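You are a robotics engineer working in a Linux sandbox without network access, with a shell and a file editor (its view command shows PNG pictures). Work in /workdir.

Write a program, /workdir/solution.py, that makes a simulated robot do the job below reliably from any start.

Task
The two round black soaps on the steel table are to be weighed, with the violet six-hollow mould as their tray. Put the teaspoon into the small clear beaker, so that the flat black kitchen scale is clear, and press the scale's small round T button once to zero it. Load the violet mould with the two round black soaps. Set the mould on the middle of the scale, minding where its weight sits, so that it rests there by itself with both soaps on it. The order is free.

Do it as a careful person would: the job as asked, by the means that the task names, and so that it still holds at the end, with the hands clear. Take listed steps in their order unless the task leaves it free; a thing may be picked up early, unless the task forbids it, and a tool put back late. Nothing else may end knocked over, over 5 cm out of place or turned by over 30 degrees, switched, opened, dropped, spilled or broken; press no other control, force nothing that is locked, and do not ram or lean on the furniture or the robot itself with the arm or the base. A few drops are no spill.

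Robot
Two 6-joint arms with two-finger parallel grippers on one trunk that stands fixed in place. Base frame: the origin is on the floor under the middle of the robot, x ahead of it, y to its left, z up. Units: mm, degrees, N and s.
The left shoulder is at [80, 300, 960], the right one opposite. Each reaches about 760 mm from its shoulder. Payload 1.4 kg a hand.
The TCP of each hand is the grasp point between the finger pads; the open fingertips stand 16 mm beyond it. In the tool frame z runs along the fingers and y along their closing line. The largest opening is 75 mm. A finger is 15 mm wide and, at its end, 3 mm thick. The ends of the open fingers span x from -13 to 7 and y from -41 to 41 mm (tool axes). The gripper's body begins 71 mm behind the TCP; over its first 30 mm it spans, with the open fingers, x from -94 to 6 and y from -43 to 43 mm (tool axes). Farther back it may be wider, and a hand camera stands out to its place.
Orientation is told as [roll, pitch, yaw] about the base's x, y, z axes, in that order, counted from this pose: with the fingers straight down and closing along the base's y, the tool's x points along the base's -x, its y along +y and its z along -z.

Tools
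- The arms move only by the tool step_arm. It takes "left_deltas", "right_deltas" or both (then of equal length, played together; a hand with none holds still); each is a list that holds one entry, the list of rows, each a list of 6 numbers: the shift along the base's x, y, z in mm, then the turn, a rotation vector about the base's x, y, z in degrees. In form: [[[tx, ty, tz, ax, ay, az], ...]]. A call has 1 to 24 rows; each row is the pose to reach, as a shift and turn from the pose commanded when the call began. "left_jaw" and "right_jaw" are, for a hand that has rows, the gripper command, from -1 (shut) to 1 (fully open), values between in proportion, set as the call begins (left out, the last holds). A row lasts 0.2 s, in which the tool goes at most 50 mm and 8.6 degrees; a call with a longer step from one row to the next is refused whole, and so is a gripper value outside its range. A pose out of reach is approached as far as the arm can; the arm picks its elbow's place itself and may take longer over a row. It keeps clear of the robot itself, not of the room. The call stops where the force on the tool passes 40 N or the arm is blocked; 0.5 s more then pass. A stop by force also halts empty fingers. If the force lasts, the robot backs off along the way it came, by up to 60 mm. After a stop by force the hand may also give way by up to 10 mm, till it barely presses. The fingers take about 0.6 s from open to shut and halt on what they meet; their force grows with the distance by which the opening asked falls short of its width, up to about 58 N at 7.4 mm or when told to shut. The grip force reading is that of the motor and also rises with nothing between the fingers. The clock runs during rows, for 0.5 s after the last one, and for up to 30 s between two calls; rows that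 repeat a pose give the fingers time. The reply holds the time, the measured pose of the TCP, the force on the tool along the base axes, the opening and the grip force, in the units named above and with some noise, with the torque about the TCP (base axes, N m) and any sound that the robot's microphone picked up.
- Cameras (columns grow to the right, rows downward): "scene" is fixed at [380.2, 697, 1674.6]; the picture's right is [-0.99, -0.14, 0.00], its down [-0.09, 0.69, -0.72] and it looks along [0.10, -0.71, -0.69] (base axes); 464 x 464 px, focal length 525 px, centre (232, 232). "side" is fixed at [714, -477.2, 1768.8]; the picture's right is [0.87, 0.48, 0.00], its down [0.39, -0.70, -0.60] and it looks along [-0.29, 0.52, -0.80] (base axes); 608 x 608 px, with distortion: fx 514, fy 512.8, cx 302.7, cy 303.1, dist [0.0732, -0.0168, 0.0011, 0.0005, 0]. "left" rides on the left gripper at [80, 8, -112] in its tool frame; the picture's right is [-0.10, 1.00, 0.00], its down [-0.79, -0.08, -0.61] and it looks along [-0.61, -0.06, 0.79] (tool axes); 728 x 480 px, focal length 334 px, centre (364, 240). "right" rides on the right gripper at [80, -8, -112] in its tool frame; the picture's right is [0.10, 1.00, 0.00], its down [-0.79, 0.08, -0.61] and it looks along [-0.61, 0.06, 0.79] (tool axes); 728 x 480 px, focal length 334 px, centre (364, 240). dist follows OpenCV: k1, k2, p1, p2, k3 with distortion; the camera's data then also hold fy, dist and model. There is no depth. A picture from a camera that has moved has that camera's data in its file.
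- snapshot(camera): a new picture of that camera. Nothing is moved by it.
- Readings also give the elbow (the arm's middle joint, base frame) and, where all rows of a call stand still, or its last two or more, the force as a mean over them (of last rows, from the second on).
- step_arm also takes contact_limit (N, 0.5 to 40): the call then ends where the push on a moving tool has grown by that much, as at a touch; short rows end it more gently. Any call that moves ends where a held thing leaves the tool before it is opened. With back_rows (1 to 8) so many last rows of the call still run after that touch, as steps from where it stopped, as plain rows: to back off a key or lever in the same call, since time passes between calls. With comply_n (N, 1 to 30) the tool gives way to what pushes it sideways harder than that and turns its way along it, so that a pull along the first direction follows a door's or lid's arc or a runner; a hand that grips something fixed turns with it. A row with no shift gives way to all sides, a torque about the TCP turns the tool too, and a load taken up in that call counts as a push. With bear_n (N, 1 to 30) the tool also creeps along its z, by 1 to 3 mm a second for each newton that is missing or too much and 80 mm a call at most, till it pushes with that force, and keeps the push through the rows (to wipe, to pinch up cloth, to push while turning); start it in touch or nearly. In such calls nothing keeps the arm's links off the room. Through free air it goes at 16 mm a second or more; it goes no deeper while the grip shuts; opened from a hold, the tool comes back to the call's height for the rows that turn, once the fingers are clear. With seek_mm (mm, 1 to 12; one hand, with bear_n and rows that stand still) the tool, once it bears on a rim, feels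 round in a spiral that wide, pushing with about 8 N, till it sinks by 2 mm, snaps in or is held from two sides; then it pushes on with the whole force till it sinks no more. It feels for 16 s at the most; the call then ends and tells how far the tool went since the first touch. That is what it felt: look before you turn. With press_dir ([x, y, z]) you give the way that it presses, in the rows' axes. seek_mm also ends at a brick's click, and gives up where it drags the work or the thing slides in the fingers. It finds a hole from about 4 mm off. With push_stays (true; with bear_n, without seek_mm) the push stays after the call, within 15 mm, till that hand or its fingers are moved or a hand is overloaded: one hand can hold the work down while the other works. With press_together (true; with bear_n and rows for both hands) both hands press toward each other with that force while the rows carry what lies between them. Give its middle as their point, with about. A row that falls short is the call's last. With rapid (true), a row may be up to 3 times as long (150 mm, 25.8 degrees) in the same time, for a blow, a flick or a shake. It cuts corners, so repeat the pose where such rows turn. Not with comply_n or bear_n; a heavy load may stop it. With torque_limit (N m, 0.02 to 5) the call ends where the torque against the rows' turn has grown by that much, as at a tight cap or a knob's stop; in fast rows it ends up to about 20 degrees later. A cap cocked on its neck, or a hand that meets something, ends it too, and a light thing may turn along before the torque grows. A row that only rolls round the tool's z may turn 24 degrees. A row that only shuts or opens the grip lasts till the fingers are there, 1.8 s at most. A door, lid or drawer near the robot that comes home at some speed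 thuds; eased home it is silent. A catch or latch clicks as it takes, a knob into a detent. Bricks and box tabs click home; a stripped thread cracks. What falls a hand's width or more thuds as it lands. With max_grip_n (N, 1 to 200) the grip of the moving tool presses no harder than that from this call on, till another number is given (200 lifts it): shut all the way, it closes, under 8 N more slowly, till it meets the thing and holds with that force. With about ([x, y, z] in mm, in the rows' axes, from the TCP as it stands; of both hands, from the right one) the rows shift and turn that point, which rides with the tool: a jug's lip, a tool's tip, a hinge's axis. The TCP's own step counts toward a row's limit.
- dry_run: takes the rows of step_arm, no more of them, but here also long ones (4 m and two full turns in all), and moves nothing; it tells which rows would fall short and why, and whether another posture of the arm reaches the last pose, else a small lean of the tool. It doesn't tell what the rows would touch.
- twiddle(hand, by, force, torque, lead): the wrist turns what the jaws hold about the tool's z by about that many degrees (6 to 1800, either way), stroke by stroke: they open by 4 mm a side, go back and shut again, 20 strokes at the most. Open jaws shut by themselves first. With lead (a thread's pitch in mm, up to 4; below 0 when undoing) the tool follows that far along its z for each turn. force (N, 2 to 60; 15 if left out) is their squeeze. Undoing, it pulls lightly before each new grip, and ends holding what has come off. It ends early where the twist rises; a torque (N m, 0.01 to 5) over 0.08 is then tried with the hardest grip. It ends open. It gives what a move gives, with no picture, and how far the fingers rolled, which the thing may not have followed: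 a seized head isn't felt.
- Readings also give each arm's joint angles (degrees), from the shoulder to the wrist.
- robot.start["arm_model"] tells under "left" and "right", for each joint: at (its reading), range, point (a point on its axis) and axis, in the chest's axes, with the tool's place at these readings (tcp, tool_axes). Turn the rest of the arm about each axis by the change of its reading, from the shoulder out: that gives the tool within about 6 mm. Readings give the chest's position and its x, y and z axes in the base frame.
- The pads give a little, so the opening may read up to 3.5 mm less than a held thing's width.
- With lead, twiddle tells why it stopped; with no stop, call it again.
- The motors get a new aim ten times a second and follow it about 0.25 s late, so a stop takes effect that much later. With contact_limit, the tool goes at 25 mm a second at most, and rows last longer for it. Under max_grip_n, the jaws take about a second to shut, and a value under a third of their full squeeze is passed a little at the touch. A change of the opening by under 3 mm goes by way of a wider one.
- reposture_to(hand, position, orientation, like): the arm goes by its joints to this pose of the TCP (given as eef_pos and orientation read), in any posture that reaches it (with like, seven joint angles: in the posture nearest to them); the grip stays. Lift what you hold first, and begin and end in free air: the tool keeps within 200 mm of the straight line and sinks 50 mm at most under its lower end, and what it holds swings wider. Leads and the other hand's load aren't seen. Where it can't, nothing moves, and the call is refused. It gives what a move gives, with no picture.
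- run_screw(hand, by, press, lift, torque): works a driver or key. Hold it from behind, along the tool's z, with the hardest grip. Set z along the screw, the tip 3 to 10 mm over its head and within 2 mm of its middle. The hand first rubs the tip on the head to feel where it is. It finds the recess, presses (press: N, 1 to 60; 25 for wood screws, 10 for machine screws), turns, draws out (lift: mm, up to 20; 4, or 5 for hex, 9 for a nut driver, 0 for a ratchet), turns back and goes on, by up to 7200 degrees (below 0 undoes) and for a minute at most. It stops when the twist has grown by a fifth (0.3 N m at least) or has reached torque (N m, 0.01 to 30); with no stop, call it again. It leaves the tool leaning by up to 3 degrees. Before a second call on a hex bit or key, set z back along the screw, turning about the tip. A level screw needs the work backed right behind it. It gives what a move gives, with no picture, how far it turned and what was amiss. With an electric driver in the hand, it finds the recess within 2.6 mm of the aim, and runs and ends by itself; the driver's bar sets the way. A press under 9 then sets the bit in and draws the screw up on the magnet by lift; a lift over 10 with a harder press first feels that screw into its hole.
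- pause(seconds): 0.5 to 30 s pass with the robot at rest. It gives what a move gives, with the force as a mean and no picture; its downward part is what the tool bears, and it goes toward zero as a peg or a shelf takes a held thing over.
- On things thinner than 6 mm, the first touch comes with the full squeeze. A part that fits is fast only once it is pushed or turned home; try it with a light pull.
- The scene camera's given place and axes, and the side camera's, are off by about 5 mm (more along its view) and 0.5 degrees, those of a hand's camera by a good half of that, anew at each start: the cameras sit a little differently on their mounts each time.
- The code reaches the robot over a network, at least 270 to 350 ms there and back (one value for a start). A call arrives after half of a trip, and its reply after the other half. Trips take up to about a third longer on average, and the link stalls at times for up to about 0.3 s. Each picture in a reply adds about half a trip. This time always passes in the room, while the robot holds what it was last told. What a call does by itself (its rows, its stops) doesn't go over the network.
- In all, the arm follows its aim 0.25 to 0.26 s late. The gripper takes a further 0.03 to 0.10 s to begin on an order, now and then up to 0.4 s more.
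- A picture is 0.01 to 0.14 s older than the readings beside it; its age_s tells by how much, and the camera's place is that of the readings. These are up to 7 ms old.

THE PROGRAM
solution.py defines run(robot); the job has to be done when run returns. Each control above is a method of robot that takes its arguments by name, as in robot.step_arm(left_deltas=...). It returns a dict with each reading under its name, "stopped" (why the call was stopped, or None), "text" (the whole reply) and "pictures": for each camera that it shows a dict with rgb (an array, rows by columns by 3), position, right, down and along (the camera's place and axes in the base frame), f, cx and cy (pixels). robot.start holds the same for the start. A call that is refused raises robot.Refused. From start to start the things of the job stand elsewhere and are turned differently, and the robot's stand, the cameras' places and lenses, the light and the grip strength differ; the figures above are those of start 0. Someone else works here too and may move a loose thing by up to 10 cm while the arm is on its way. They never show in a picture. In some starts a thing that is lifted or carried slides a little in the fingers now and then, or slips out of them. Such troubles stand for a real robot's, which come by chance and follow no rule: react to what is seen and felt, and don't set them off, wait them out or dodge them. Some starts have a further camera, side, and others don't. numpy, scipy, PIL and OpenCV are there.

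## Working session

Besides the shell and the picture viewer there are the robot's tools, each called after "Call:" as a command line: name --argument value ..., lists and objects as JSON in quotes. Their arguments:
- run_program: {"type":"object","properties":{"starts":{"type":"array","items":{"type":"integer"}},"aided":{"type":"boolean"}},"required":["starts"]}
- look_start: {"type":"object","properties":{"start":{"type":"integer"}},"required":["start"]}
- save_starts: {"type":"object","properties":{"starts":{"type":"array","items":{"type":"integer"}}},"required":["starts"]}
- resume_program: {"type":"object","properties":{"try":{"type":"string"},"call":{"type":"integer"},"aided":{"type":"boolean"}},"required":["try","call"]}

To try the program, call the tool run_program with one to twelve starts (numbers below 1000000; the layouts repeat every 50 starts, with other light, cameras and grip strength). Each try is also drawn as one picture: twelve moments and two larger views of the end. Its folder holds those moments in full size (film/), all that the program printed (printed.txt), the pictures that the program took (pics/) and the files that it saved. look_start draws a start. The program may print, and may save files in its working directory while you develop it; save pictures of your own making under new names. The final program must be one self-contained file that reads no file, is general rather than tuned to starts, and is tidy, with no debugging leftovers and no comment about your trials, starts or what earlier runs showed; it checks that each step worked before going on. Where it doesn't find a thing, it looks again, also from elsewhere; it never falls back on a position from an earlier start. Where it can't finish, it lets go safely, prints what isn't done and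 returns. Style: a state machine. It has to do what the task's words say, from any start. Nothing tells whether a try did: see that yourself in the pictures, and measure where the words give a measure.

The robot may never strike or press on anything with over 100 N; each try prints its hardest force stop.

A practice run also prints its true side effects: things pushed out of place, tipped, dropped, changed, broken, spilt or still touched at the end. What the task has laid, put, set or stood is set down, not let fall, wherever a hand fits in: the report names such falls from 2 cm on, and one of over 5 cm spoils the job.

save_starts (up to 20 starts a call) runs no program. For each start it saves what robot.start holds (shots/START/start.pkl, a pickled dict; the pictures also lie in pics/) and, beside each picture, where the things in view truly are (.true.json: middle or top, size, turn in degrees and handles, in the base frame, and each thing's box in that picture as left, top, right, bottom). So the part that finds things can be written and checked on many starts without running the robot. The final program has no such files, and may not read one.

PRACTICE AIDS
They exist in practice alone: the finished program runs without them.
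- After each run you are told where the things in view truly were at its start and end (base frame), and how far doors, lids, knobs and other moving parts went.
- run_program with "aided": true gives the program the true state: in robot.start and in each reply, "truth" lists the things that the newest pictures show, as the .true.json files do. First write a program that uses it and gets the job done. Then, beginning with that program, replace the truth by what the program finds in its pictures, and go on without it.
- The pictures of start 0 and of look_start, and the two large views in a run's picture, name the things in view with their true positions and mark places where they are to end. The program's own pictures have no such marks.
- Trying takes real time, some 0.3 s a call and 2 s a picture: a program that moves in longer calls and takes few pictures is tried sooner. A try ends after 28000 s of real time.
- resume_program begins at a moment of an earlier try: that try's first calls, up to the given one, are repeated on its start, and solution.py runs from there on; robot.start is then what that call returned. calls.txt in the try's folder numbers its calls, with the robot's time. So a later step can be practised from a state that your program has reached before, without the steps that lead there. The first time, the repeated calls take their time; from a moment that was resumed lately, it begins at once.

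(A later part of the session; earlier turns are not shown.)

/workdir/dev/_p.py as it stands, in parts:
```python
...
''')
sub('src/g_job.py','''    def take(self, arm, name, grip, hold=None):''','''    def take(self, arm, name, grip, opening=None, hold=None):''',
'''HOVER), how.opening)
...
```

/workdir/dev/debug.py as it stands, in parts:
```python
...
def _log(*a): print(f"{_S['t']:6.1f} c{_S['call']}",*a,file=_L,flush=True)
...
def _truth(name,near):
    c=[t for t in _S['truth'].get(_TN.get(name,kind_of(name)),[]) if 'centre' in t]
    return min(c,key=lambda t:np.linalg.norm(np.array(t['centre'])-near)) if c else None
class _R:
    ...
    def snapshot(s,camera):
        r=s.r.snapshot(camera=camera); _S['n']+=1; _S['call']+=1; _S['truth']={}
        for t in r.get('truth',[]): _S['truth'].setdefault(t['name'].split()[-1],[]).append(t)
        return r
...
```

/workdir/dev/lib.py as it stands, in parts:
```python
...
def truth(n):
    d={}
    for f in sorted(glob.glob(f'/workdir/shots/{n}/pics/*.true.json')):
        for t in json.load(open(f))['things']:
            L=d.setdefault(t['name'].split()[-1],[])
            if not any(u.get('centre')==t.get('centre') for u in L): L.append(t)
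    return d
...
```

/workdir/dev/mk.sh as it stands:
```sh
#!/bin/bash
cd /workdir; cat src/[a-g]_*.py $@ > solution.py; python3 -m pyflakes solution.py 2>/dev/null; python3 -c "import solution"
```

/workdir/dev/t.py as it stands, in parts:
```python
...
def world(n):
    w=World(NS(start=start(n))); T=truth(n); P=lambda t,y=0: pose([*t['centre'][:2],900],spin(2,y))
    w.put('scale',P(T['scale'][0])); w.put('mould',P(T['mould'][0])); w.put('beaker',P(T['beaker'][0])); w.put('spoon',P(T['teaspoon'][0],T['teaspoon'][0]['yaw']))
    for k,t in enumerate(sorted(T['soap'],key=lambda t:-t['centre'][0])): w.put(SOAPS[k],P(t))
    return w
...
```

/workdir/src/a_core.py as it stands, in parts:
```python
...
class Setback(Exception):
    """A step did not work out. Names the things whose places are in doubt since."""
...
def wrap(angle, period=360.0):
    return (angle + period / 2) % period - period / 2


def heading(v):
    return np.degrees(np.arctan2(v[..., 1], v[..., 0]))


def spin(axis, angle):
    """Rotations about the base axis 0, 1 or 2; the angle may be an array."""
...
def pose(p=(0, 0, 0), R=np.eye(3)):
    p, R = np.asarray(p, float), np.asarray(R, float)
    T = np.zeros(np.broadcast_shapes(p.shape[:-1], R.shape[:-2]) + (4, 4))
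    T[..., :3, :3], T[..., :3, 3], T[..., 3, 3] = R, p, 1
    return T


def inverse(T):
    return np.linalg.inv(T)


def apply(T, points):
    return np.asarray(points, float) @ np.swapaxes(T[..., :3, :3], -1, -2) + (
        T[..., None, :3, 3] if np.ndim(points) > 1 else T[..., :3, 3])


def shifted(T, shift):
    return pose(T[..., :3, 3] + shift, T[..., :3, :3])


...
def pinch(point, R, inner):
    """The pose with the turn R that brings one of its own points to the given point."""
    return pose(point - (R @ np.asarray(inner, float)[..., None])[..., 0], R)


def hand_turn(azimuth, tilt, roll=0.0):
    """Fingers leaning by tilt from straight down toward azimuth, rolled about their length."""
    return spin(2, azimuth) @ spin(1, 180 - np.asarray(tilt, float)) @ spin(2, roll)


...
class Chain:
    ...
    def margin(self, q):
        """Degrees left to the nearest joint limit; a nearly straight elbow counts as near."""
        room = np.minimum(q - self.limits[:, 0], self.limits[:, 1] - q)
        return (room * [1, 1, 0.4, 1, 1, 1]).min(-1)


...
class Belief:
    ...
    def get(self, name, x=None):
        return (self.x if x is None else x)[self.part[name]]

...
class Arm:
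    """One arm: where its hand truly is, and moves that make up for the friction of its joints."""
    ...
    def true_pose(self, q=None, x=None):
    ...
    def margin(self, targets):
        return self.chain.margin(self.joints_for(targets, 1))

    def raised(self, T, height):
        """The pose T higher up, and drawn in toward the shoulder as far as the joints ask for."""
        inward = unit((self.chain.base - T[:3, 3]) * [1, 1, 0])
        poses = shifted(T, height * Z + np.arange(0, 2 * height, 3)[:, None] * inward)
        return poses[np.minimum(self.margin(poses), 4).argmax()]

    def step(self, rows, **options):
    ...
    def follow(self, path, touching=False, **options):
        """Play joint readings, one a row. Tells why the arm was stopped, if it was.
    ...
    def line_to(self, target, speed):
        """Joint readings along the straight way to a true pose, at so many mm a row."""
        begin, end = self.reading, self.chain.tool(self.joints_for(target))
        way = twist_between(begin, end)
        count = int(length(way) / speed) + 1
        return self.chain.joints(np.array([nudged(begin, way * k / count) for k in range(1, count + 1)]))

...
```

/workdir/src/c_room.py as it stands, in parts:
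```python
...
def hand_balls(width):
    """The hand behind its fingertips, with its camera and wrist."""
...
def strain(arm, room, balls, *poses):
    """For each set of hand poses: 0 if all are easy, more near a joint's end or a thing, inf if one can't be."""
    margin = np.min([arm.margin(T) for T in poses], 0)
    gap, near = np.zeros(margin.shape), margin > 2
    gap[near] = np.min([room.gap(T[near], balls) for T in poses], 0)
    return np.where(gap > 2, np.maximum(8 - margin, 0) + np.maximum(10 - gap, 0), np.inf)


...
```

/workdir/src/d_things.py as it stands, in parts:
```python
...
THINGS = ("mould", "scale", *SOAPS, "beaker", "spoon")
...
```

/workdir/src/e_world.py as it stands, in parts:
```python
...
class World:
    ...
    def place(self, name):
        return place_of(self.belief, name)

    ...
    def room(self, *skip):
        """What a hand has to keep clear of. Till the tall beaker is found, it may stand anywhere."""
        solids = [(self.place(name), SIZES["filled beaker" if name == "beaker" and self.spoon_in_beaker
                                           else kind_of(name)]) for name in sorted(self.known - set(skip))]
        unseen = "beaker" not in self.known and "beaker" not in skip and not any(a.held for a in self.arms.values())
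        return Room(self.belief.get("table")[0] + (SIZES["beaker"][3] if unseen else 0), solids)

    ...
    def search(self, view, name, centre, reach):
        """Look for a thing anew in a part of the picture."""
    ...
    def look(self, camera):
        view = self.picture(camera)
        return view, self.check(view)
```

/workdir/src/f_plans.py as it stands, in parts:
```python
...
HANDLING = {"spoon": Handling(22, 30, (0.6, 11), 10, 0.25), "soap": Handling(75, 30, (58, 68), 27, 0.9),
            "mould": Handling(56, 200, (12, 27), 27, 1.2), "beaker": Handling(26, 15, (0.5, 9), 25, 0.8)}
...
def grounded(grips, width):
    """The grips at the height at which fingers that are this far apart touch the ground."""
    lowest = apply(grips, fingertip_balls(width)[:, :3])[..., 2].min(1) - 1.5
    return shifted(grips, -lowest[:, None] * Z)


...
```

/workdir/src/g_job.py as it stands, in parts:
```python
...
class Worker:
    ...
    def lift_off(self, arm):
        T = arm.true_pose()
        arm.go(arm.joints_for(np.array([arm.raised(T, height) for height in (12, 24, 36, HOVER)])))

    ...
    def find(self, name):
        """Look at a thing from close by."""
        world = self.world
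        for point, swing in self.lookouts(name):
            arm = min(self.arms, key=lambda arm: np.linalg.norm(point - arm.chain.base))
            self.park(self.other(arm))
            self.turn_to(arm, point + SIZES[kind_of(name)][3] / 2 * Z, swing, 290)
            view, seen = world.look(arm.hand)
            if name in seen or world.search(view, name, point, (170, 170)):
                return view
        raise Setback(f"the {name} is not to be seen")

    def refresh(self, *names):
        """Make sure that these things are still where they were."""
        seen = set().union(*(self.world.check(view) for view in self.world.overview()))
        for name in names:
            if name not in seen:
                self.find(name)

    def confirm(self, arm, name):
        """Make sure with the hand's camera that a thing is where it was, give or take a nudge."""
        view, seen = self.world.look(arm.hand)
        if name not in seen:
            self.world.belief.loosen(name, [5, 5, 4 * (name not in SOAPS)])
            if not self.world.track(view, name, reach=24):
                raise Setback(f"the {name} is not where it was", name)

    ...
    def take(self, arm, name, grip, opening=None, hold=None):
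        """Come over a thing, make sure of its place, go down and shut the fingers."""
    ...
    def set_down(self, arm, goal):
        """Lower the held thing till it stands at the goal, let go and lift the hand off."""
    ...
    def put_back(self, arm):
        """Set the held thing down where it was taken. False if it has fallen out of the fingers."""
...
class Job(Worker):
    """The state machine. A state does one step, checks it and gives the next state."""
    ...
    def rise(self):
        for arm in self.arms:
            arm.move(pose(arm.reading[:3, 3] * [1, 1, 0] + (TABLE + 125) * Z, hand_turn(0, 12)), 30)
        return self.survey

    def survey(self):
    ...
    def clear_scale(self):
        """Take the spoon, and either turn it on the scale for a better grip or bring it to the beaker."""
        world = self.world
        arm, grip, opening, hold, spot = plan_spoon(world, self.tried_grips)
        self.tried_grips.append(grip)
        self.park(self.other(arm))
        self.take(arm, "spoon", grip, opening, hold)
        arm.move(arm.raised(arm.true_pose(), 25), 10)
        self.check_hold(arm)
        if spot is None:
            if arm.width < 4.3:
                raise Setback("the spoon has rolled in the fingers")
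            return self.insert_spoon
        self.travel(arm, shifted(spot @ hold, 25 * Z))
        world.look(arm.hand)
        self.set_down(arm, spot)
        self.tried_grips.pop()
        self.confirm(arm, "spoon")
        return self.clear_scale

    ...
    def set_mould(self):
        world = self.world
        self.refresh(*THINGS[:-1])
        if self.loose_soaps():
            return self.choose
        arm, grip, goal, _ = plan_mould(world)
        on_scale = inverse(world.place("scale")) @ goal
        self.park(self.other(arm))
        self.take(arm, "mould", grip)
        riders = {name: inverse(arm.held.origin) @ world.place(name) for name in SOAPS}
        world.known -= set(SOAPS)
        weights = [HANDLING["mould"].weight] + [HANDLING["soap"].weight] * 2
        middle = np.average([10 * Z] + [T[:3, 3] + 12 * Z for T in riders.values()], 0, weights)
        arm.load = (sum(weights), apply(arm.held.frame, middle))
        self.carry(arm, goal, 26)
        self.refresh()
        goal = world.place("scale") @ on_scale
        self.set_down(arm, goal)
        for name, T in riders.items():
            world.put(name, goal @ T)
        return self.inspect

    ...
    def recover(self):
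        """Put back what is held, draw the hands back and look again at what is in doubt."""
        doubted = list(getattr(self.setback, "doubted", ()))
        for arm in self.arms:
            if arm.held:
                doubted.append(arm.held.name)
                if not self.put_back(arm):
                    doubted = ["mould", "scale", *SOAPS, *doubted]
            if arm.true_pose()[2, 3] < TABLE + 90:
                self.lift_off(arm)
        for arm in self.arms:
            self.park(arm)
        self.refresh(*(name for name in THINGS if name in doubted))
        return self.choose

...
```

View /workdir/runs/022_start44/film.png

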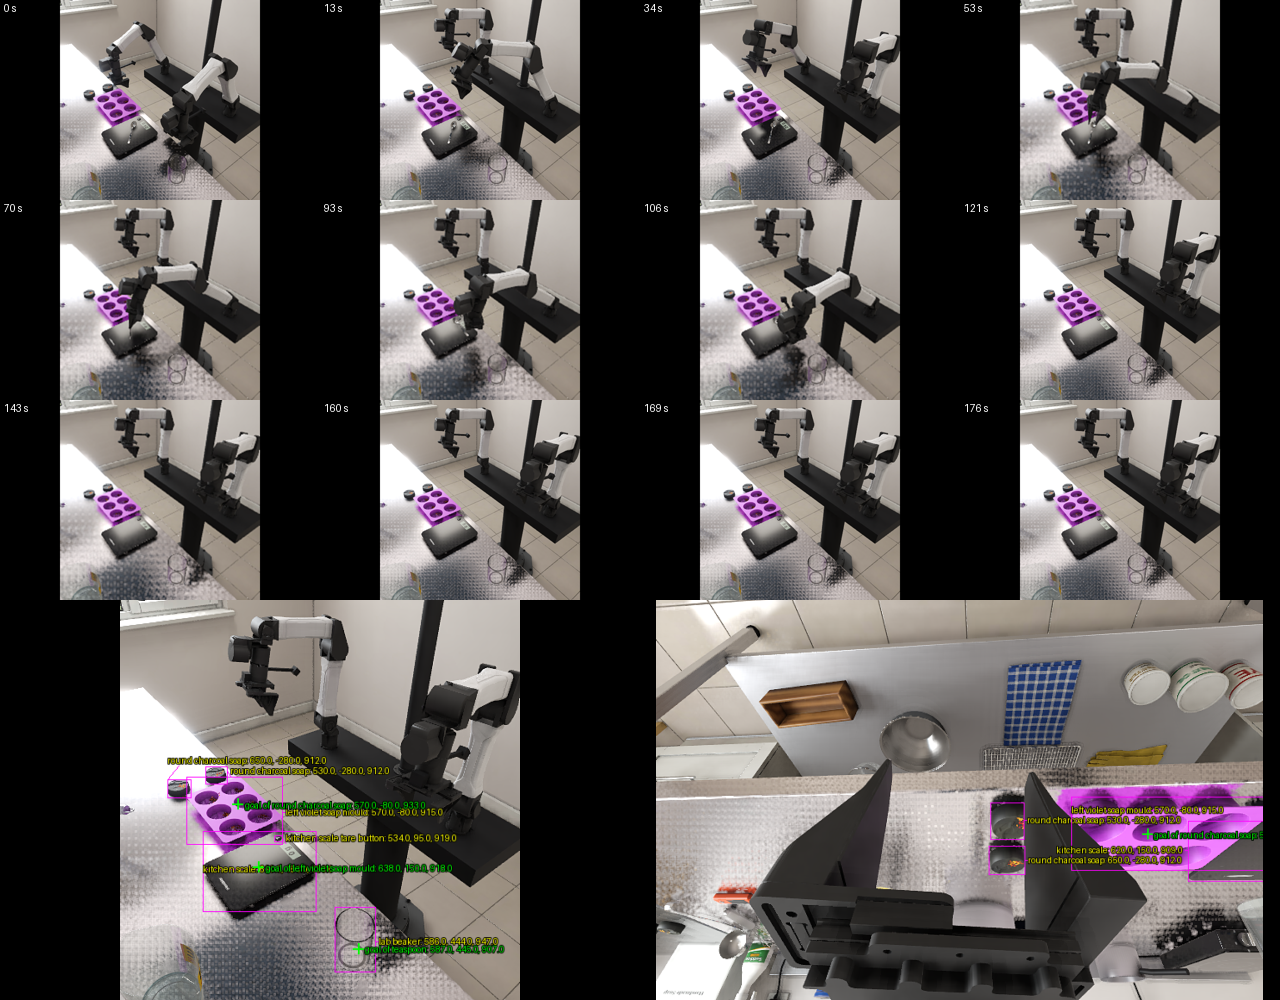

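```bash
cd /workdir/dev; ./p <<'E'
sub('src/g_job.py','''            view, seen = world.look(arm.hand)
            if name in seen or world.search(view, name, point, (170, 170)):
''','''            world.known -= {name} & {"spoon"}
            view, seen = world.look(arm.hand)
            if name in seen or world.search(view, name, point, (170, 170)):
''',
'''        self.refresh(*(name for name in THINGS if name in doubted))
''','''        self.refresh()
        for name in THINGS:
            if name in doubted:
                self.find(name)
''',
'''        self.confirm(arm, "spoon")
''','''        self.find("spoon")
''')
E
cat > exp_grip.py <<'E'

import random
def run(robot):
    J=Job(_R(robot)); w=J.world; J.rise(); J.survey(); arm=w.arms['left']; rs=random.Random(int(w.place('spoon')[0,3]*1000))
    mode=[None]; sj=Arm.set_jaw
    def set_jaw(s,width,**k):
        if width==0 and mode[0]=='P': return sj(s,6.3,max_grip_n=200)
        if width==0: k['max_grip_n']=mode[0]; s.step([np.zeros(6)]*(5 if mode[0]>8 else 14),jaw=0,**k); return
        return sj(s,width,**k)
    Arm.set_jaw=set_jaw
    HANDLING['spoon']=HANDLING['spoon']._replace(widths=(-1,30))
    def tr(): J.world.robot.snapshot(camera='scene'); t=_truth('spoon',np.zeros(3)); return t or (J.world.robot.snapshot(camera='side') and _truth('spoon',np.zeros(3)))
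    home=w.place('spoon'); R=open('res.txt','w')
    for n in range(36):
        try:
            mode[0]=[30,12,6,'P'][n%4]
            for _ in range(200):
                al,flip,pitch,lean=rs.choice([-40,-30,-30,-20]),rs.choice([0,180]),rs.choice([20,30,40,50]),rs.choice([-20,-10,0,10,20])
                g=grounded(pinch(al*X,spin(0,lean)@hand_turn(flip,pitch),[0,0,12])[None],9); T=w.place('spoon')@g
                if strain(arm,w.room('spoon'),hand_balls(24),T,shifted(T,25*Z))[0]<7: break
            else: break
            t0=tr(); J.take(arm,'spoon',g[0]); w0=arm.width; gf=arm.reply['left_grasp_force']
            def rel():
                t=tr(); T=arm.true_pose()@arm.held.frame
                return f"off {((np.array(t['centre'])-apply(T,[0,0,7]))@T[:3,:3]).round()} dyaw {wrap(t['yaw']-heading(T[:3,0])):.0f} tilt {t.get('tilt')}" if t else '?'
            st=arm.follow(arm.line_to(arm.raised(arm.true_pose(),30),10)); a=rel(); w1=arm.width
            if not st: st=arm.follow([arm.q]*20)
            print(mode[0],al,flip,pitch,lean,'was',t0 and t0.get('tilt'),'w',w0,w1,arm.width,'F',gf,a,'->',rel().split('tilt')[-1],'LEFT' if st else '',file=R,flush=True)
            if st: J.put_back(arm); J.lift_off(arm)
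            else:
                o=arm.held.origin; goal=pose(home[:3,3],o[:3,:3]); T=goal@inverse(arm.held.frame)
                J.set_down(arm,goal if arm.margin(T)>3 else o)
            J.find('spoon')
        except Setback as e:
            print('  x',e,file=R,flush=True); J.setback=Setback('','spoon')
            try: J.recover()
            except Setback: break
    _log('end')
E
sed -i 's/^_wrap(Arm,.step.,_spy)/if SPY: _wrap(Arm,"step",_spy)/; s/^_TN=/SPY=True\n_TN=/' debug.py; sed 's/^SPY=True/SPY=False/' debug.py > /tmp/dbg.py; ./mk.sh /tmp/dbg.py dev/exp_grip.py; python3 - <<'E'
from lib import *
print([(n,truth(n)['scale'][0]['centre'][:2],truth(n)['teaspoon'][0]['centre'][:2],truth(n)['teaspoon'][0]['yaw']) for n in (5,48,39,35,20,22,47,8,15)])
E
```

```text
built
[(5, [570.0, 150.0], [553.0, 180.0], -28.0), (48, [520.0, 100.0], [521.0, 97.0], 12.0), (39, [570.0, 100.0], [608.0, 86.0], -21.0), (35, [520.0, 150.0], [528.0, 124.0], 0.0), (20, [570.0, 100.0], [573.0, 127.0], -15.0), (22, [570.0, 150.0], [514.0, 190.0], -22.0), (47, [570.0, 100.0], [577.0, 144.0], -10.0), (8, [570.0, 50.0], [598.0, 2.0], -9.0), (15, [570.0, 100.0], [508.0, 83.0], -56.0)]
```

Call:
run_program --starts '[5,48,39,35]' --aided true

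```text
start 5: the program ran to its end; ended at 1339 s after 772 calls; force stops 0; side effects: none; picture: runs/023_start5/film.png
truly, at the start (base frame, mm): teaspoon middle [553.0, 180.0, 925.0], turned -28.0 degrees; lab beaker middle [473.0, 423.0, 947.0], turned -124.0 degrees; kitchen scale tare button middle [484.0, 95.0, 919.0], slid to -0.0 (shut 0.0, open 2.0); round charcoal soap middle [480.0, -280.0, 912.0], turned -90.0 degrees; left violet soap mould middle [520.0, -80.0, 915.0], turned 0.0 degrees; round charcoal soap middle [600.0, -280.0, 912.0], turned -90.0 degrees; kitchen scale pan top [588.0, 150.0, 918.0], turned -90.0 degrees; kitchen scale middle [570.0, 150.0, 909.0], turned -90.0 degrees
truly, at the end (base frame, mm): teaspoon middle [555.0, 179.0, 925.0], turned -167.0 degrees; lab beaker middle [473.0, 423.0, 947.0], turned -124.0 degrees; kitchen scale tare button middle [484.0, 95.0, 919.0], slid to -0.0 (shut 0.0, open 2.0); round charcoal soap middle [480.0, -280.0, 912.0], turned -90.0 degrees; left violet soap mould middle [520.0, -80.0, 915.0], turned 0.0 degrees; round charcoal soap middle [600.0, -280.0, 912.0], turned -90.0 degrees; kitchen scale pan top [588.0, 150.0, 918.0], turned -90.0 degrees; kitchen scale middle [570.0, 150.0, 909.0], turned -90.0 degrees; jug of lye solution middle [840.0, 350.0, 972.0], turned 110.0 degrees
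truly, parts that move: kitchen scale tare button slides from 0 (shut) to 2 (open) mm: -0 at the start, -0 to -0 on the way, -0 at the end

start 48: the program ran to its end; ended at 1611 s after 873 calls; force stops 0; side effects: none; picture: runs/023_start48/film.png
truly, at the start (base frame, mm): teaspoon middle [521.0, 97.0, 925.0], turned 12.0 degrees; lab beaker middle [459.0, 334.0, 947.0], turned -6.0 degrees; kitchen scale tare button middle [434.0, 45.0, 919.0], slid to -0.0 (shut 0.0, open 2.0); round charcoal soap middle [430.0, -330.0, 912.0], turned -90.0 degrees; left violet soap mould middle [470.0, -130.0, 915.0], turned 0.0 degrees; round charcoal soap middle [550.0, -330.0, 912.0], turned -90.0 degrees; kitchen scale pan top [538.0, 100.0, 918.0], turned -90.0 degrees; kitchen scale middle [520.0, 100.0, 909.0], turned -90.0 degrees; splash goggles middle [716.0, 491.0, 919.0], turned -87.0 degrees
truly, at the end (base frame, mm): teaspoon middle [522.0, 96.0, 925.0], turned 134.0 degrees; lab beaker middle [459.0, 334.0, 947.0], turned -6.0 degrees; kitchen scale tare button middle [434.0, 45.0, 919.0], slid to -0.0 (shut 0.0, open 2.0); round charcoal soap middle [430.0, -330.0, 912.0], turned -90.0 degrees; left violet soap mould middle [470.0, -130.0, 915.0], turned 0.0 degrees; round charcoal soap middle [550.0, -330.0, 912.0], turned -90.0 degrees; kitchen scale pan top [538.0, 100.0, 918.0], turned -90.0 degrees; kitchen scale middle [520.0, 100.0, 909.0], turned -90.0 degrees; jug of lye solution middle [790.0, 300.0, 972.0], turned 110.0 degrees
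truly, parts that move: kitchen scale tare button slides from 0 (shut) to 2 (open) mm: -0 at the start, -0 to -0 on the way, -0 at the end

start 39: the program ran to its end; ended at 891 s after 525 calls; force stops 0; side effects: none; picture: runs/023_start39/film.png
truly, at the start (base frame, mm): teaspoon middle [608.0, 86.0, 925.0], turned -21.0 degrees; lab beaker middle [521.0, 355.0, 947.0], turned -33.0 degrees; kitchen scale tare button middle [484.0, 45.0, 919.0], slid to -0.0 (shut 0.0, open 2.0); round charcoal soap middle [480.0, -330.0, 912.0], turned -90.0 degrees; left violet soap mould middle [520.0, -130.0, 915.0], turned 0.0 degrees; round charcoal soap middle [600.0, -330.0, 912.0], turned -90.0 degrees; kitchen scale pan top [588.0, 100.0, 918.0], turned -90.0 degrees; kitchen scale middle [570.0, 100.0, 909.0], turned -90.0 degrees
truly, at the end (base frame, mm): teaspoon middle [613.0, 84.0, 925.0], turned -90.0 degrees; lab beaker middle [521.0, 355.0, 947.0], turned -33.0 degrees; kitchen scale tare button middle [484.0, 45.0, 919.0], slid to -0.0 (shut 0.0, open 2.0); round charcoal soap middle [480.0, -330.0, 912.0], turned -90.0 degrees; left violet soap mould middle [520.0, -130.0, 915.0], turned 0.0 degrees; round charcoal soap middle [600.0, -330.0, 912.0], turned -90.0 degrees; kitchen scale pan top [588.0, 100.0, 918.0], turned -90.0 degrees; kitchen scale middle [570.0, 100.0, 909.0], turned -90.0 degrees; jug of lye solution middle [840.0, 300.0, 972.0], turned 110.0 degrees
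truly, parts that move: kitchen scale tare button slides from 0 (shut) to 2 (open) mm: -0 at the start, -0 to -0 on the way, -0 at the end; blender's run key slides from 0 (shut) to 2 (open) mm: -0 at the start, -0 to -0 on the way, -0 at the end

start 35: the program ran to its end; ended at 1396 s after 829 calls; force stops 0; side effects: none; picture: runs/023_start35/film.png
truly, at the start (base frame, mm): teaspoon middle [528.0, 124.0, 925.0], turned 0.0 degrees; lab beaker middle [428.0, 364.0, 947.0], turned 16.0 degrees; kitchen scale tare button middle [434.0, 95.0, 919.0], slid to -0.0 (shut 0.0, open 2.0); round charcoal soap middle [430.0, -280.0, 912.0], turned -90.0 degrees; left violet soap mould middle [470.0, -80.0, 915.0], turned 0.0 degrees; round charcoal soap middle [550.0, -280.0, 912.0], turned -90.0 degrees; kitchen scale pan top [538.0, 150.0, 918.0], turned -90.0 degrees; kitchen scale middle [520.0, 150.0, 909.0], turned -90.0 degrees
truly, at the end (base frame, mm): teaspoon middle [532.0, 135.0, 925.0], turned -15.0 degrees; lab beaker middle [428.0, 364.0, 947.0], turned 16.0 degrees; kitchen scale tare button middle [435.0, 95.0, 919.0], slid to -0.0 (shut 0.0, open 2.0); round charcoal soap middle [430.0, -280.0, 912.0], turned -90.0 degrees; left violet soap mould middle [470.0, -80.0, 915.0], turned 0.0 degrees; round charcoal soap middle [550.0, -280.0, 912.0], turned -90.0 degrees; kitchen scale pan top [538.0, 150.0, 918.0], turned -90.0 degrees; kitchen scale middle [520.0, 150.0, 909.0], turned -90.0 degrees; jug of lye solution middle [790.0, 350.0, 972.0], turned 110.0 degrees
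truly, parts that move: kitchen scale tare button slides from 0 (shut) to 2 (open) mm: -0 at the start, -0 to -0 on the way, -0 at the end
```

```bash
cd /workdir; for d in runs/023*; do grep -c . $d/res.txt; grep '^  x' $d/res.txt | sort | uniq -c; done; cat runs/023*/res.txt | grep -v '^  x' | sed -E 's/\. +/ /g; s/\[ +/[/; s/ +/ /g; s/\.\]/]/; s/was (0|None) //; s/ dyaw / y/; s/ tilt / t/; s/ off//' | awk '{l=$5<0?-$5:$5; print $1,l,$0}' | sort -k1,1 -k2,2n | cut -d' ' -f3-
```

```text
36
23
      2   x the spoon is not where it was
38
      2   x the left arm was stopped: stopped in row 3 (left hand): the held thing left the tool; the commanded pose is now the measured one
36
      4   x the spoon is not where it was
12 -20 180 40 0 was 13 w 6.5 6.5 6.5 F 11.6 [16 -2 1] y1 t17 -> 17 
12 -30 0 20 0 was 13 w 6.5 6.5 6.5 F 27.9 [-7 -4 -1] y-3 t12 -> 12 
12 -30 0 30 0 was 13 w 6.9 6.9 6.9 F 25.1 [-1 2 1] y-2 t14 -> 14 
12 -40 0 30 0 w 7.5 7.5 7.5 F 16.2 [-3 -13 -0] y-1 t1 -> 1 
12 -40 0 50 0 w 7.3 7.3 7.3 F 31.9 [-15 -2 -2] y-0 t3 -> 3 
12 -20 0 20 10 was 5 w 6.3 6.3 6.3 F 15.2 [-7 -4 -1] y-3 t2 -> 2 
12 -20 0 30 -10 was 13 w 6.2 6.2 6.2 F 37.0 [-1 0 -0] y-1 t12 -> 12 
12 -20 0 40 10 was 18 w 6.0 6.0 6.0 F 12.8 [-12 -4 -1] y1 t18 -> 18 
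12 -20 0 50 10 was 13 w 6.5 6.2 6.2 F 16.5 [-3 0 -0] y-0 t9 -> 9 
12 -30 0 20 -10 was 5 w 6.4 6.4 6.4 F 26.1 [-9 -2 -1] y1 t5 -> 5 
12 -30 0 30 -10 was 13 w 7.3 7.3 7.3 F 19.6 [-1 1 0] y-2 t14 -> 14 
12 -30 0 30 10 was 18 w 6.9 6.9 6.9 F 9.8 [-12 -5 -1] y1 t18 -> 18 
12 -30 0 30 10 was 5 w 6.6 6.6 6.6 F 27.6 [-7 -5 -1] y-0 t14 -> 14 
12 -30 0 40 10 was 5 w 6.4 6.4 6.4 F 26.0 [-10 -4 -1] y-2 t5 -> 5 
12 -30 0 50 -10 was 13 w 6.9 6.9 6.9 F 21.9 [-2 2 -1] y-0 t9 -> 9 
12 -30 0 50 10 was 13 w 6.1 0.0 0.0 F 16.1 [-15 -11 -22] y-24 t5 -> 5 LEFT
12 -30 180 50 -10 was 13 w 7.0 6.9 6.9 F 23.7 [2 1 0] y-1 t12 -> 12 
12 -30 180 50 10 was 13 w 2.0 2.0 2.0 F 13.0 [16 -9 5] y-12 t75 -> 75 
12 -40 0 50 10 was 13 w 6.7 0.0 0.0 F 17.3 [-23 -21 -27] y-18 t13 -> 13 LEFT
12 -40 180 40 -10 was 13 w 7.6 7.6 7.6 F 12.6 [0 1 1] y-2 t14 -> 14 
12 -40 180 50 10 was 18 w 7.6 7.6 7.6 F 22.2 [19 -2 2] y-3 t18 -> 18 
12 -20 0 40 20 was 18 w 5.8 5.8 5.8 F 14.7 [-13 -3 -1] y0 t18 -> 18 
12 -20 180 30 -20 w 1.9 1.9 1.9 F 13.5 [-2 4 3] y12 t69 -> 69 
12 -30 0 40 20 was 18 w 6.5 6.5 6.5 F 17.0 [-9 -6 -1] y-1 t17 -> 17 
12 -30 180 40 -20 was 18 w 1.7 1.7 1.7 F 13.9 [7 8 5] y12 t71 -> 71 
12 -30 180 40 20 was 13 w 0.1 0.1 0.1 F 27.7 [20 -5 -33] y-14 t18 -> 18 
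12 -40 0 30 20 was 13 w 1.5 1.5 1.5 F 14.4 [-7 -4 -3] y-11 t65 -> 65 
12 -40 0 40 20 was 18 w 7.7 7.7 7.7 F 16.4 [3 -8 -5] y3 t23 -> 23 
12 -40 0 50 -20 was 13 w 6.8 6.8 6.8 F 27.5 [-16 -7 -2] y-2 t14 -> 14 
12 -40 0 50 20 was 5 w 2.0 2.0 2.0 F 14.6 [-14 -6 1] y-11 t68 -> 68 
12 -40 180 40 20 was 1 w 1.8 1.8 1.8 F 11.9 [10 -13 4] y-12 t65 -> 65 
30 -20 0 40 0 was 13 w 6.3 6.3 6.3 F 32.3 [-0 -0 0] y-3 t13 -> 14 
30 -30 0 30 0 was 13 w 6.7 6.7 6.7 F 41.6 [-1 1 2] y-3 t11 -> 11 
30 -40 0 40 0 was 13 w 7.0 7.0 7.1 F 36.8 [-1 1 1] y-2 t13 -> 13 
30 -40 0 40 0 was 5 w 6.8 6.8 6.8 F 43.9 [-8 -4 -2] y0 t5 -> 5 
30 -20 0 20 -10 was 5 w 6.0 6.0 6.0 F 27.5 [-6 -2 -1] y2 t10 -> 10 
30 -20 0 30 -10 w 6.1 6.1 6.1 F 29.5 [-3 3 0] y1 t0 -> 0 
30 -20 0 40 10 w 5.7 5.7 5.7 F 31.3 [-16 -4 -3] y-1 t1 -> 1 
30 -20 0 40 10 w 6.2 6.2 6.2 F 30.1 [-8 -2 -1] y-1 t5 -> 5 
30 -20 0 50 -10 w 5.7 5.7 5.7 F 31.8 [-14 -6 -1] y-2 t12 -> 11 
30 -20 180 20 -10 was 13 w 6.1 6.1 6.1 F 53.2 [-4 1 1] y-0 t11 -> 11 
30 -30 0 30 10 was 18 w 6.5 6.5 6.5 F 42.6 [-6 -9 -1] y0 t17 -> 17 
30 -30 0 40 -10 was 13 w 6.9 6.9 6.9 F 37.7 [1 1 0] y-2 t10 -> 10 
30 -30 0 40 10 was 13 w 1.8 1.8 1.8 F 30.7 [-11 -6 2] y-11 t77 -> 77 
30 -30 0 50 -10 was 13 w 6.4 6.4 6.4 F 39.3 [-11 -3 -1] y-3 t14 -> 14 
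30 -30 180 40 -10 was 18 w 1.6 1.6 1.6 F 30.1 [2 6 6] y12 t80 -> 80 
30 -30 180 50 -10 was 5 w 6.7 6.7 6.7 F 41.4 [18 -4 2] y-2 t13 -> 13 
30 -40 0 50 10 was 18 w 6.8 6.8 6.8 F 42.6 [-14 -3 -1] y1 t18 -> 18 
30 -40 180 40 -10 was 18 w 1.6 1.6 1.6 F 30.3 [16 2 6] y11 t81 -> 81 
30 -20 0 20 20 was 6 w 5.9 5.9 5.9 F 30.4 [7 -11 0] y-4 t1 -> 1 
30 -20 0 30 20 w 5.6 5.6 5.5 F 31.1 [-12 -11 -1] y-5 t5 -> 6 
30 -20 0 30 20 was 5 w 1.7 1.7 1.7 F 30.5 [-11 -15 3] y-12 t65 -> 65 
30 -20 0 40 -20 w 5.0 4.7 2.3 F 28.2 [-7 0 -3] y6 t23 -> 71 
30 -20 0 40 -20 was 5 w 5.4 5.5 5.5 F 30.4 [-12 -1 -0] y3 t2 -> 3 
30 -20 0 50 20 was 5 w 5.5 5.6 5.6 F 31.6 [-11 -4 -1] y-3 t4 -> 4 
30 -30 0 30 -20 was 13 w 6.7 6.7 6.7 F 37.7 [0 2 -0] y-1 t13 -> 13 
30 -30 0 40 -20 was 18 w 1.8 1.8 1.8 F 31.1 [-11 -1 1] y11 t72 -> 72 
30 -30 0 50 -20 was 13 w 6.3 6.5 6.0 F 39.9 [-9 -4 -2] y-1 t13 -> 13 
30 -30 0 50 20 was 18 w 6.0 6.0 6.0 F 45.6 [-14 -2 -1] y-0 t18 -> 18 
30 -30 180 50 20 was 18 w 6.7 6.7 6.7 F 44.7 [18 -2 2] y-4 t13 -> 13 
30 -40 180 50 20 was 18 w 0.0 0.0 0.0 F 34.6 [16 -1 -23] y-8 t13 -> 13 
6 -20 0 30 0 was 5 w 6.6 6.5 6.5 F 6.2 [-7 -5 -1] y0 t4 -> 4 
6 -20 0 40 0 was 13 w 6.1 6.1 6.1 F 10.3 [-10 -4 -0] y-3 t13 -> 13 
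6 -30 0 30 0 was 13 w 7.0 7.0 7.0 F 19.9 [0 1 1] y-2 t14 -> 14 
6 -30 0 40 0 was 18 w 6.7 6.6 6.6 F 8.5 [-11 -2 0] y3 t16 -> 16 
6 -40 0 40 0 was 18 w 6.6 6.6 6.5 F 36.2 [-13 -5 -1] y2 t18 -> 18 
6 -20 0 20 -10 was 13 w 6.2 6.2 6.2 F 22.7 [-1 5 -0] y1 t4 -> 4 
6 -20 0 30 -10 was 13 w 6.0 6.0 6.0 F 19.5 [-12 -14 -1] y-2 t13 -> 13 
6 -20 0 30 -10 was 13 w 6.1 6.1 6.1 F 24.1 [-8 -5 -1] y-2 t11 -> 11 
6 -30 0 20 10 was 18 w 6.9 6.9 6.9 F 9.1 [-5 -5 -1] y1 t14 -> 14 
6 -30 0 40 10 was 18 w 6.3 6.3 6.3 F 9.4 [-13 -4 -1] y0 t8 -> 9 
6 -30 0 50 -10 w 6.4 6.4 6.4 F 44.4 [-7 -15 0] y-3 t13 -> 13 
6 -30 180 50 -10 was 18 w 2.1 2.2 2.2 F 8.1 [19 3 5] y11 t82 -> 82 
6 -30 180 50 -10 was 18 w 2.3 2.3 2.3 F 8.0 [17 -1 5] y10 t82 -> 82 
6 -40 0 40 -10 was 5 w 7.0 6.9 6.9 F 9.7 [-16 -1 -3] y1 t7 -> 7 
6 -40 0 50 -10 was 13 w 7.9 7.9 7.9 F 9.7 [-3 1 -8] y-1 t13 -> 13 
6 -40 0 50 10 was 13 w 2.3 2.3 2.3 F 8.7 [-14 -7 2] y-10 t76 -> 76 
6 -40 0 50 10 was 5 w 7.2 7.2 7.2 F 10.2 [-12 -3 -2] y-2 t5 -> 6 
6 -40 180 40 -10 was 13 w 7.2 7.2 7.2 F 20.3 [4 1 3] y0 t11 -> 11 
6 -20 0 50 20 was 18 w 6.3 6.3 6.3 F 8.5 [-5 -8 1] y-3 t11 -> 11 
6 -20 180 40 20 was 18 w 6.4 6.4 6.4 F 22.7 [16 -3 1] y-3 t13 -> 13 
6 -30 0 20 -20 was 13 w 6.8 6.7 6.7 F 23.7 [-2 2 -2] y1 t12 -> 12 
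6 -30 0 30 -20 was 5 w 1.9 1.9 1.9 F 10.1 [-6 1 5] y11 t72 -> 72 
6 -30 0 40 -20 was 13 w 6.9 6.9 6.9 F 23.4 [-1 3 -0] y0 t13 -> 13 
6 -30 0 40 20 was 18 w 6.6 6.6 6.5 F 37.5 [-1 -8 0] y-1 t17 -> 17 
6 -30 0 50 20 was 13 w 2.0 2.0 2.0 F 8.0 [-15 -9 2] y-11 t66 -> 66 
6 -30 0 50 20 was 18 w 6.7 6.7 6.7 F 27.6 [-4 1 1] y0 t17 -> 17 
6 -30 180 40 20 was 13 w 2.1 2.1 2.1 F 9.8 [16 -7 3] y-13 t65 -> 65 
6 -30 180 40 20 was 5 w 2.1 2.1 2.1 F 8.2 [19 -5 5] y-13 t66 -> 66 
6 -30 180 50 -20 was 13 w 7.4 7.4 7.4 F 10.7 [7 2 2] y1 t13 -> 13 
6 -30 180 50 20 was 13 w 2.4 2.4 2.4 F 3.9 [14 -11 4] y-13 t65 -> 65 
6 -40 0 20 -20 was 13 w 0.0 0.0 0.0 F 44.1 [-2 1 -31] y2 t13 -> 13 
6 -40 0 20 20 w 1.0 0.9 0.9 F 59.0 [-7 -5 -4] y-10 t63 -> 63 
6 -40 0 50 20 was 13 w 1.9 1.9 1.9 F 8.0 [-1 -14 1] y-12 t64 -> 64 
P -20 0 30 0 was 13 w 7.0 7.0 7.0 F 5.3 [-0 0 2] y-3 t13 -> 13 
P -20 0 50 0 was 18 w 6.7 6.7 6.7 F 4.4 [-12 -2 -1] y3 t18 -> 18 
P -30 0 30 0 was 13 w 9.6 7.0 7.0 F 0.0 [-9 -4 -2] y-2 t13 -> 13 
P -30 0 30 0 was 5 w 6.8 6.8 6.8 F 9.0 [-6 -4 -1] y-0 t5 -> 5 
P -30 0 40 0 was 5 w 7.2 7.2 7.2 F 5.2 [-10 -3 -1] y-1 t5 -> 5 
P -30 180 40 0 was 18 w 7.4 6.8 6.8 F 2.2 [17 -2 -33] y2 t18 -> 18 
P -40 0 30 0 was 13 w 7.7 7.7 7.7 F 12.7 [1 -0 1] y-3 t14 -> 14 
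P -40 0 50 0 was 13 w 7.4 7.4 7.4 F 9.3 [-4 2 -0] y-1 t13 -> 13 
P -40 180 40 0 was 13 w 7.0 5.3 5.3 F 40.6 [1 -22 -16] y-18 t13 -> 13 LEFT
P -20 0 30 -10 was 13 w 6.9 6.9 6.9 F 6.8 [-6 -3 -1] y-3 t13 -> 13 
P -20 0 40 -10 was 18 w 6.4 6.4 6.4 F 0.0 [-18 -0 -30] y6 t13 -> 13 
P -20 180 20 -10 was 13 w 7.1 7.1 7.1 F 8.2 [3 3 1] y-0 t9 -> 9 
P -20 180 40 10 was 18 w 7.1 7.1 7.1 F 5.1 [16 0 1] y0 t17 -> 17 
P -30 0 20 -10 was 13 w 6.9 6.9 6.9 F 45.0 [0 3 0] y-2 t14 -> 13 
P -30 0 40 10 w 11.2 11.3 11.3 F 0.0 [-10 -11 -2] y-3 t1 -> 5 LEFT
P -30 0 50 -10 was 5 w 21.1 6.8 6.8 F 0.1 [-11 -2 -3] y2 t5 -> 5 
P -30 0 50 10 was 13 w 6.3 5.8 5.8 F 3.4 [-21 -10 -26] y-12 t18 -> 18 
P -30 180 40 10 was 18 w 7.0 7.0 7.0 F 9.9 [15 3 2] y0 t16 -> 16 
P -40 180 40 10 w 7.6 6.5 6.5 F 6.6 [14 -6 -13] y-4 t18 -> 18 LEFT
P -40 180 40 10 was 5 w 7.4 5.5 5.5 F 10.3 [14 -4 -1] y-5 t5 -> 5 LEFT
P -20 0 20 -20 was 13 w 6.9 6.9 6.9 F 6.2 [-0 1 -3] y0 t10 -> 10 
P -20 0 40 -20 was 13 w 6.5 6.5 6.5 F 5.5 [-10 -4 -3] y-1 t13 -> 13 
P -20 0 40 20 was 18 w 6.8 6.0 6.0 F 3.3 [-19 -6 -33] y1 t18 -> 18 LEFT
P -20 180 30 -20 was 5 w 5.7 5.7 5.7 F 0.0 [-4 8 -27] y21 t13 -> 13 
P -30 0 20 -20 was 13 w 7.1 7.0 7.0 F 0.4 [-1 8 -29] y16 t0 -> 0 
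P -30 0 40 20 w 6.8 6.0 6.0 F 4.3 [-19 -5 -14] y-9 t18 -> 18 LEFT
P -30 0 50 20 was 5 w 6.4 5.7 5.7 F 1.3 [-8 -13 -26] y-12 t18 -> 18 
P -40 0 30 20 was 13 w 5.8 5.8 5.8 F 0.1 [-7 -23 -30] y-16 t18 -> 18 
P -40 0 40 -20 was 18 w 5.4 5.4 5.4 F 0.1 [-13 3 -29] y17 t13 -> 13 
P -40 0 40 -20 was 5 w 7.5 7.4 7.4 F 0.8 [-9 -7 -31] y2 t18 -> 18 
P -40 0 40 20 was 13 w 5.5 5.6 5.6 F 0.2 [-5 -20 -26] y-17 t18 -> 18 
```

```bash
cd /workdir; grep -n LEFT runs/023*/res.txt | grep -v ':P ' | cut -c1-130; python3 - <<'E'
import pickle
for n in range(20,27):
    d=pickle.load(open(f'runs/022_start44/v{n:03d}.pkl','rb')) if __import__('os').path.exists(f'runs/022_start44/v{n:03d}.pkl') else None
    if d: print(n,d['camera'],[(t['centre'],t.get('yaw'),t.get('tilt')) for t in d['truth'].get('teaspoon',[])])
E
grep -c "Setback" src/g_job.py; grep -n "world.known -= {name}" src/g_job.py
```

```text
runs/023_start35/res.txt:10:12 -30 0 50 10 was 13 w 6.1 0.0 0.0 F 16.1 off [-15. -11. -22.] dyaw -24 tilt 5 ->  5 LEFT
runs/023_start5/res.txt:2:12 -40 0 50 10 was 13 w 6.7 0.0 0.0 F 17.3 off [-23. -21. -27.] dyaw -18 tilt 13 ->  13 LEFT
20 left [([555.0, 150.0, 951.0], -85.0, 67)]
24 left [([559.0, 150.0, 925.0], -94.0, 13)]
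25 left [([559.0, 150.0, 925.0], -94.0, 13)]
26 left [([559.0, 150.0, 925.0], -94.0, 13)]
9
67:            world.known -= {name} & {"spoon"}
```

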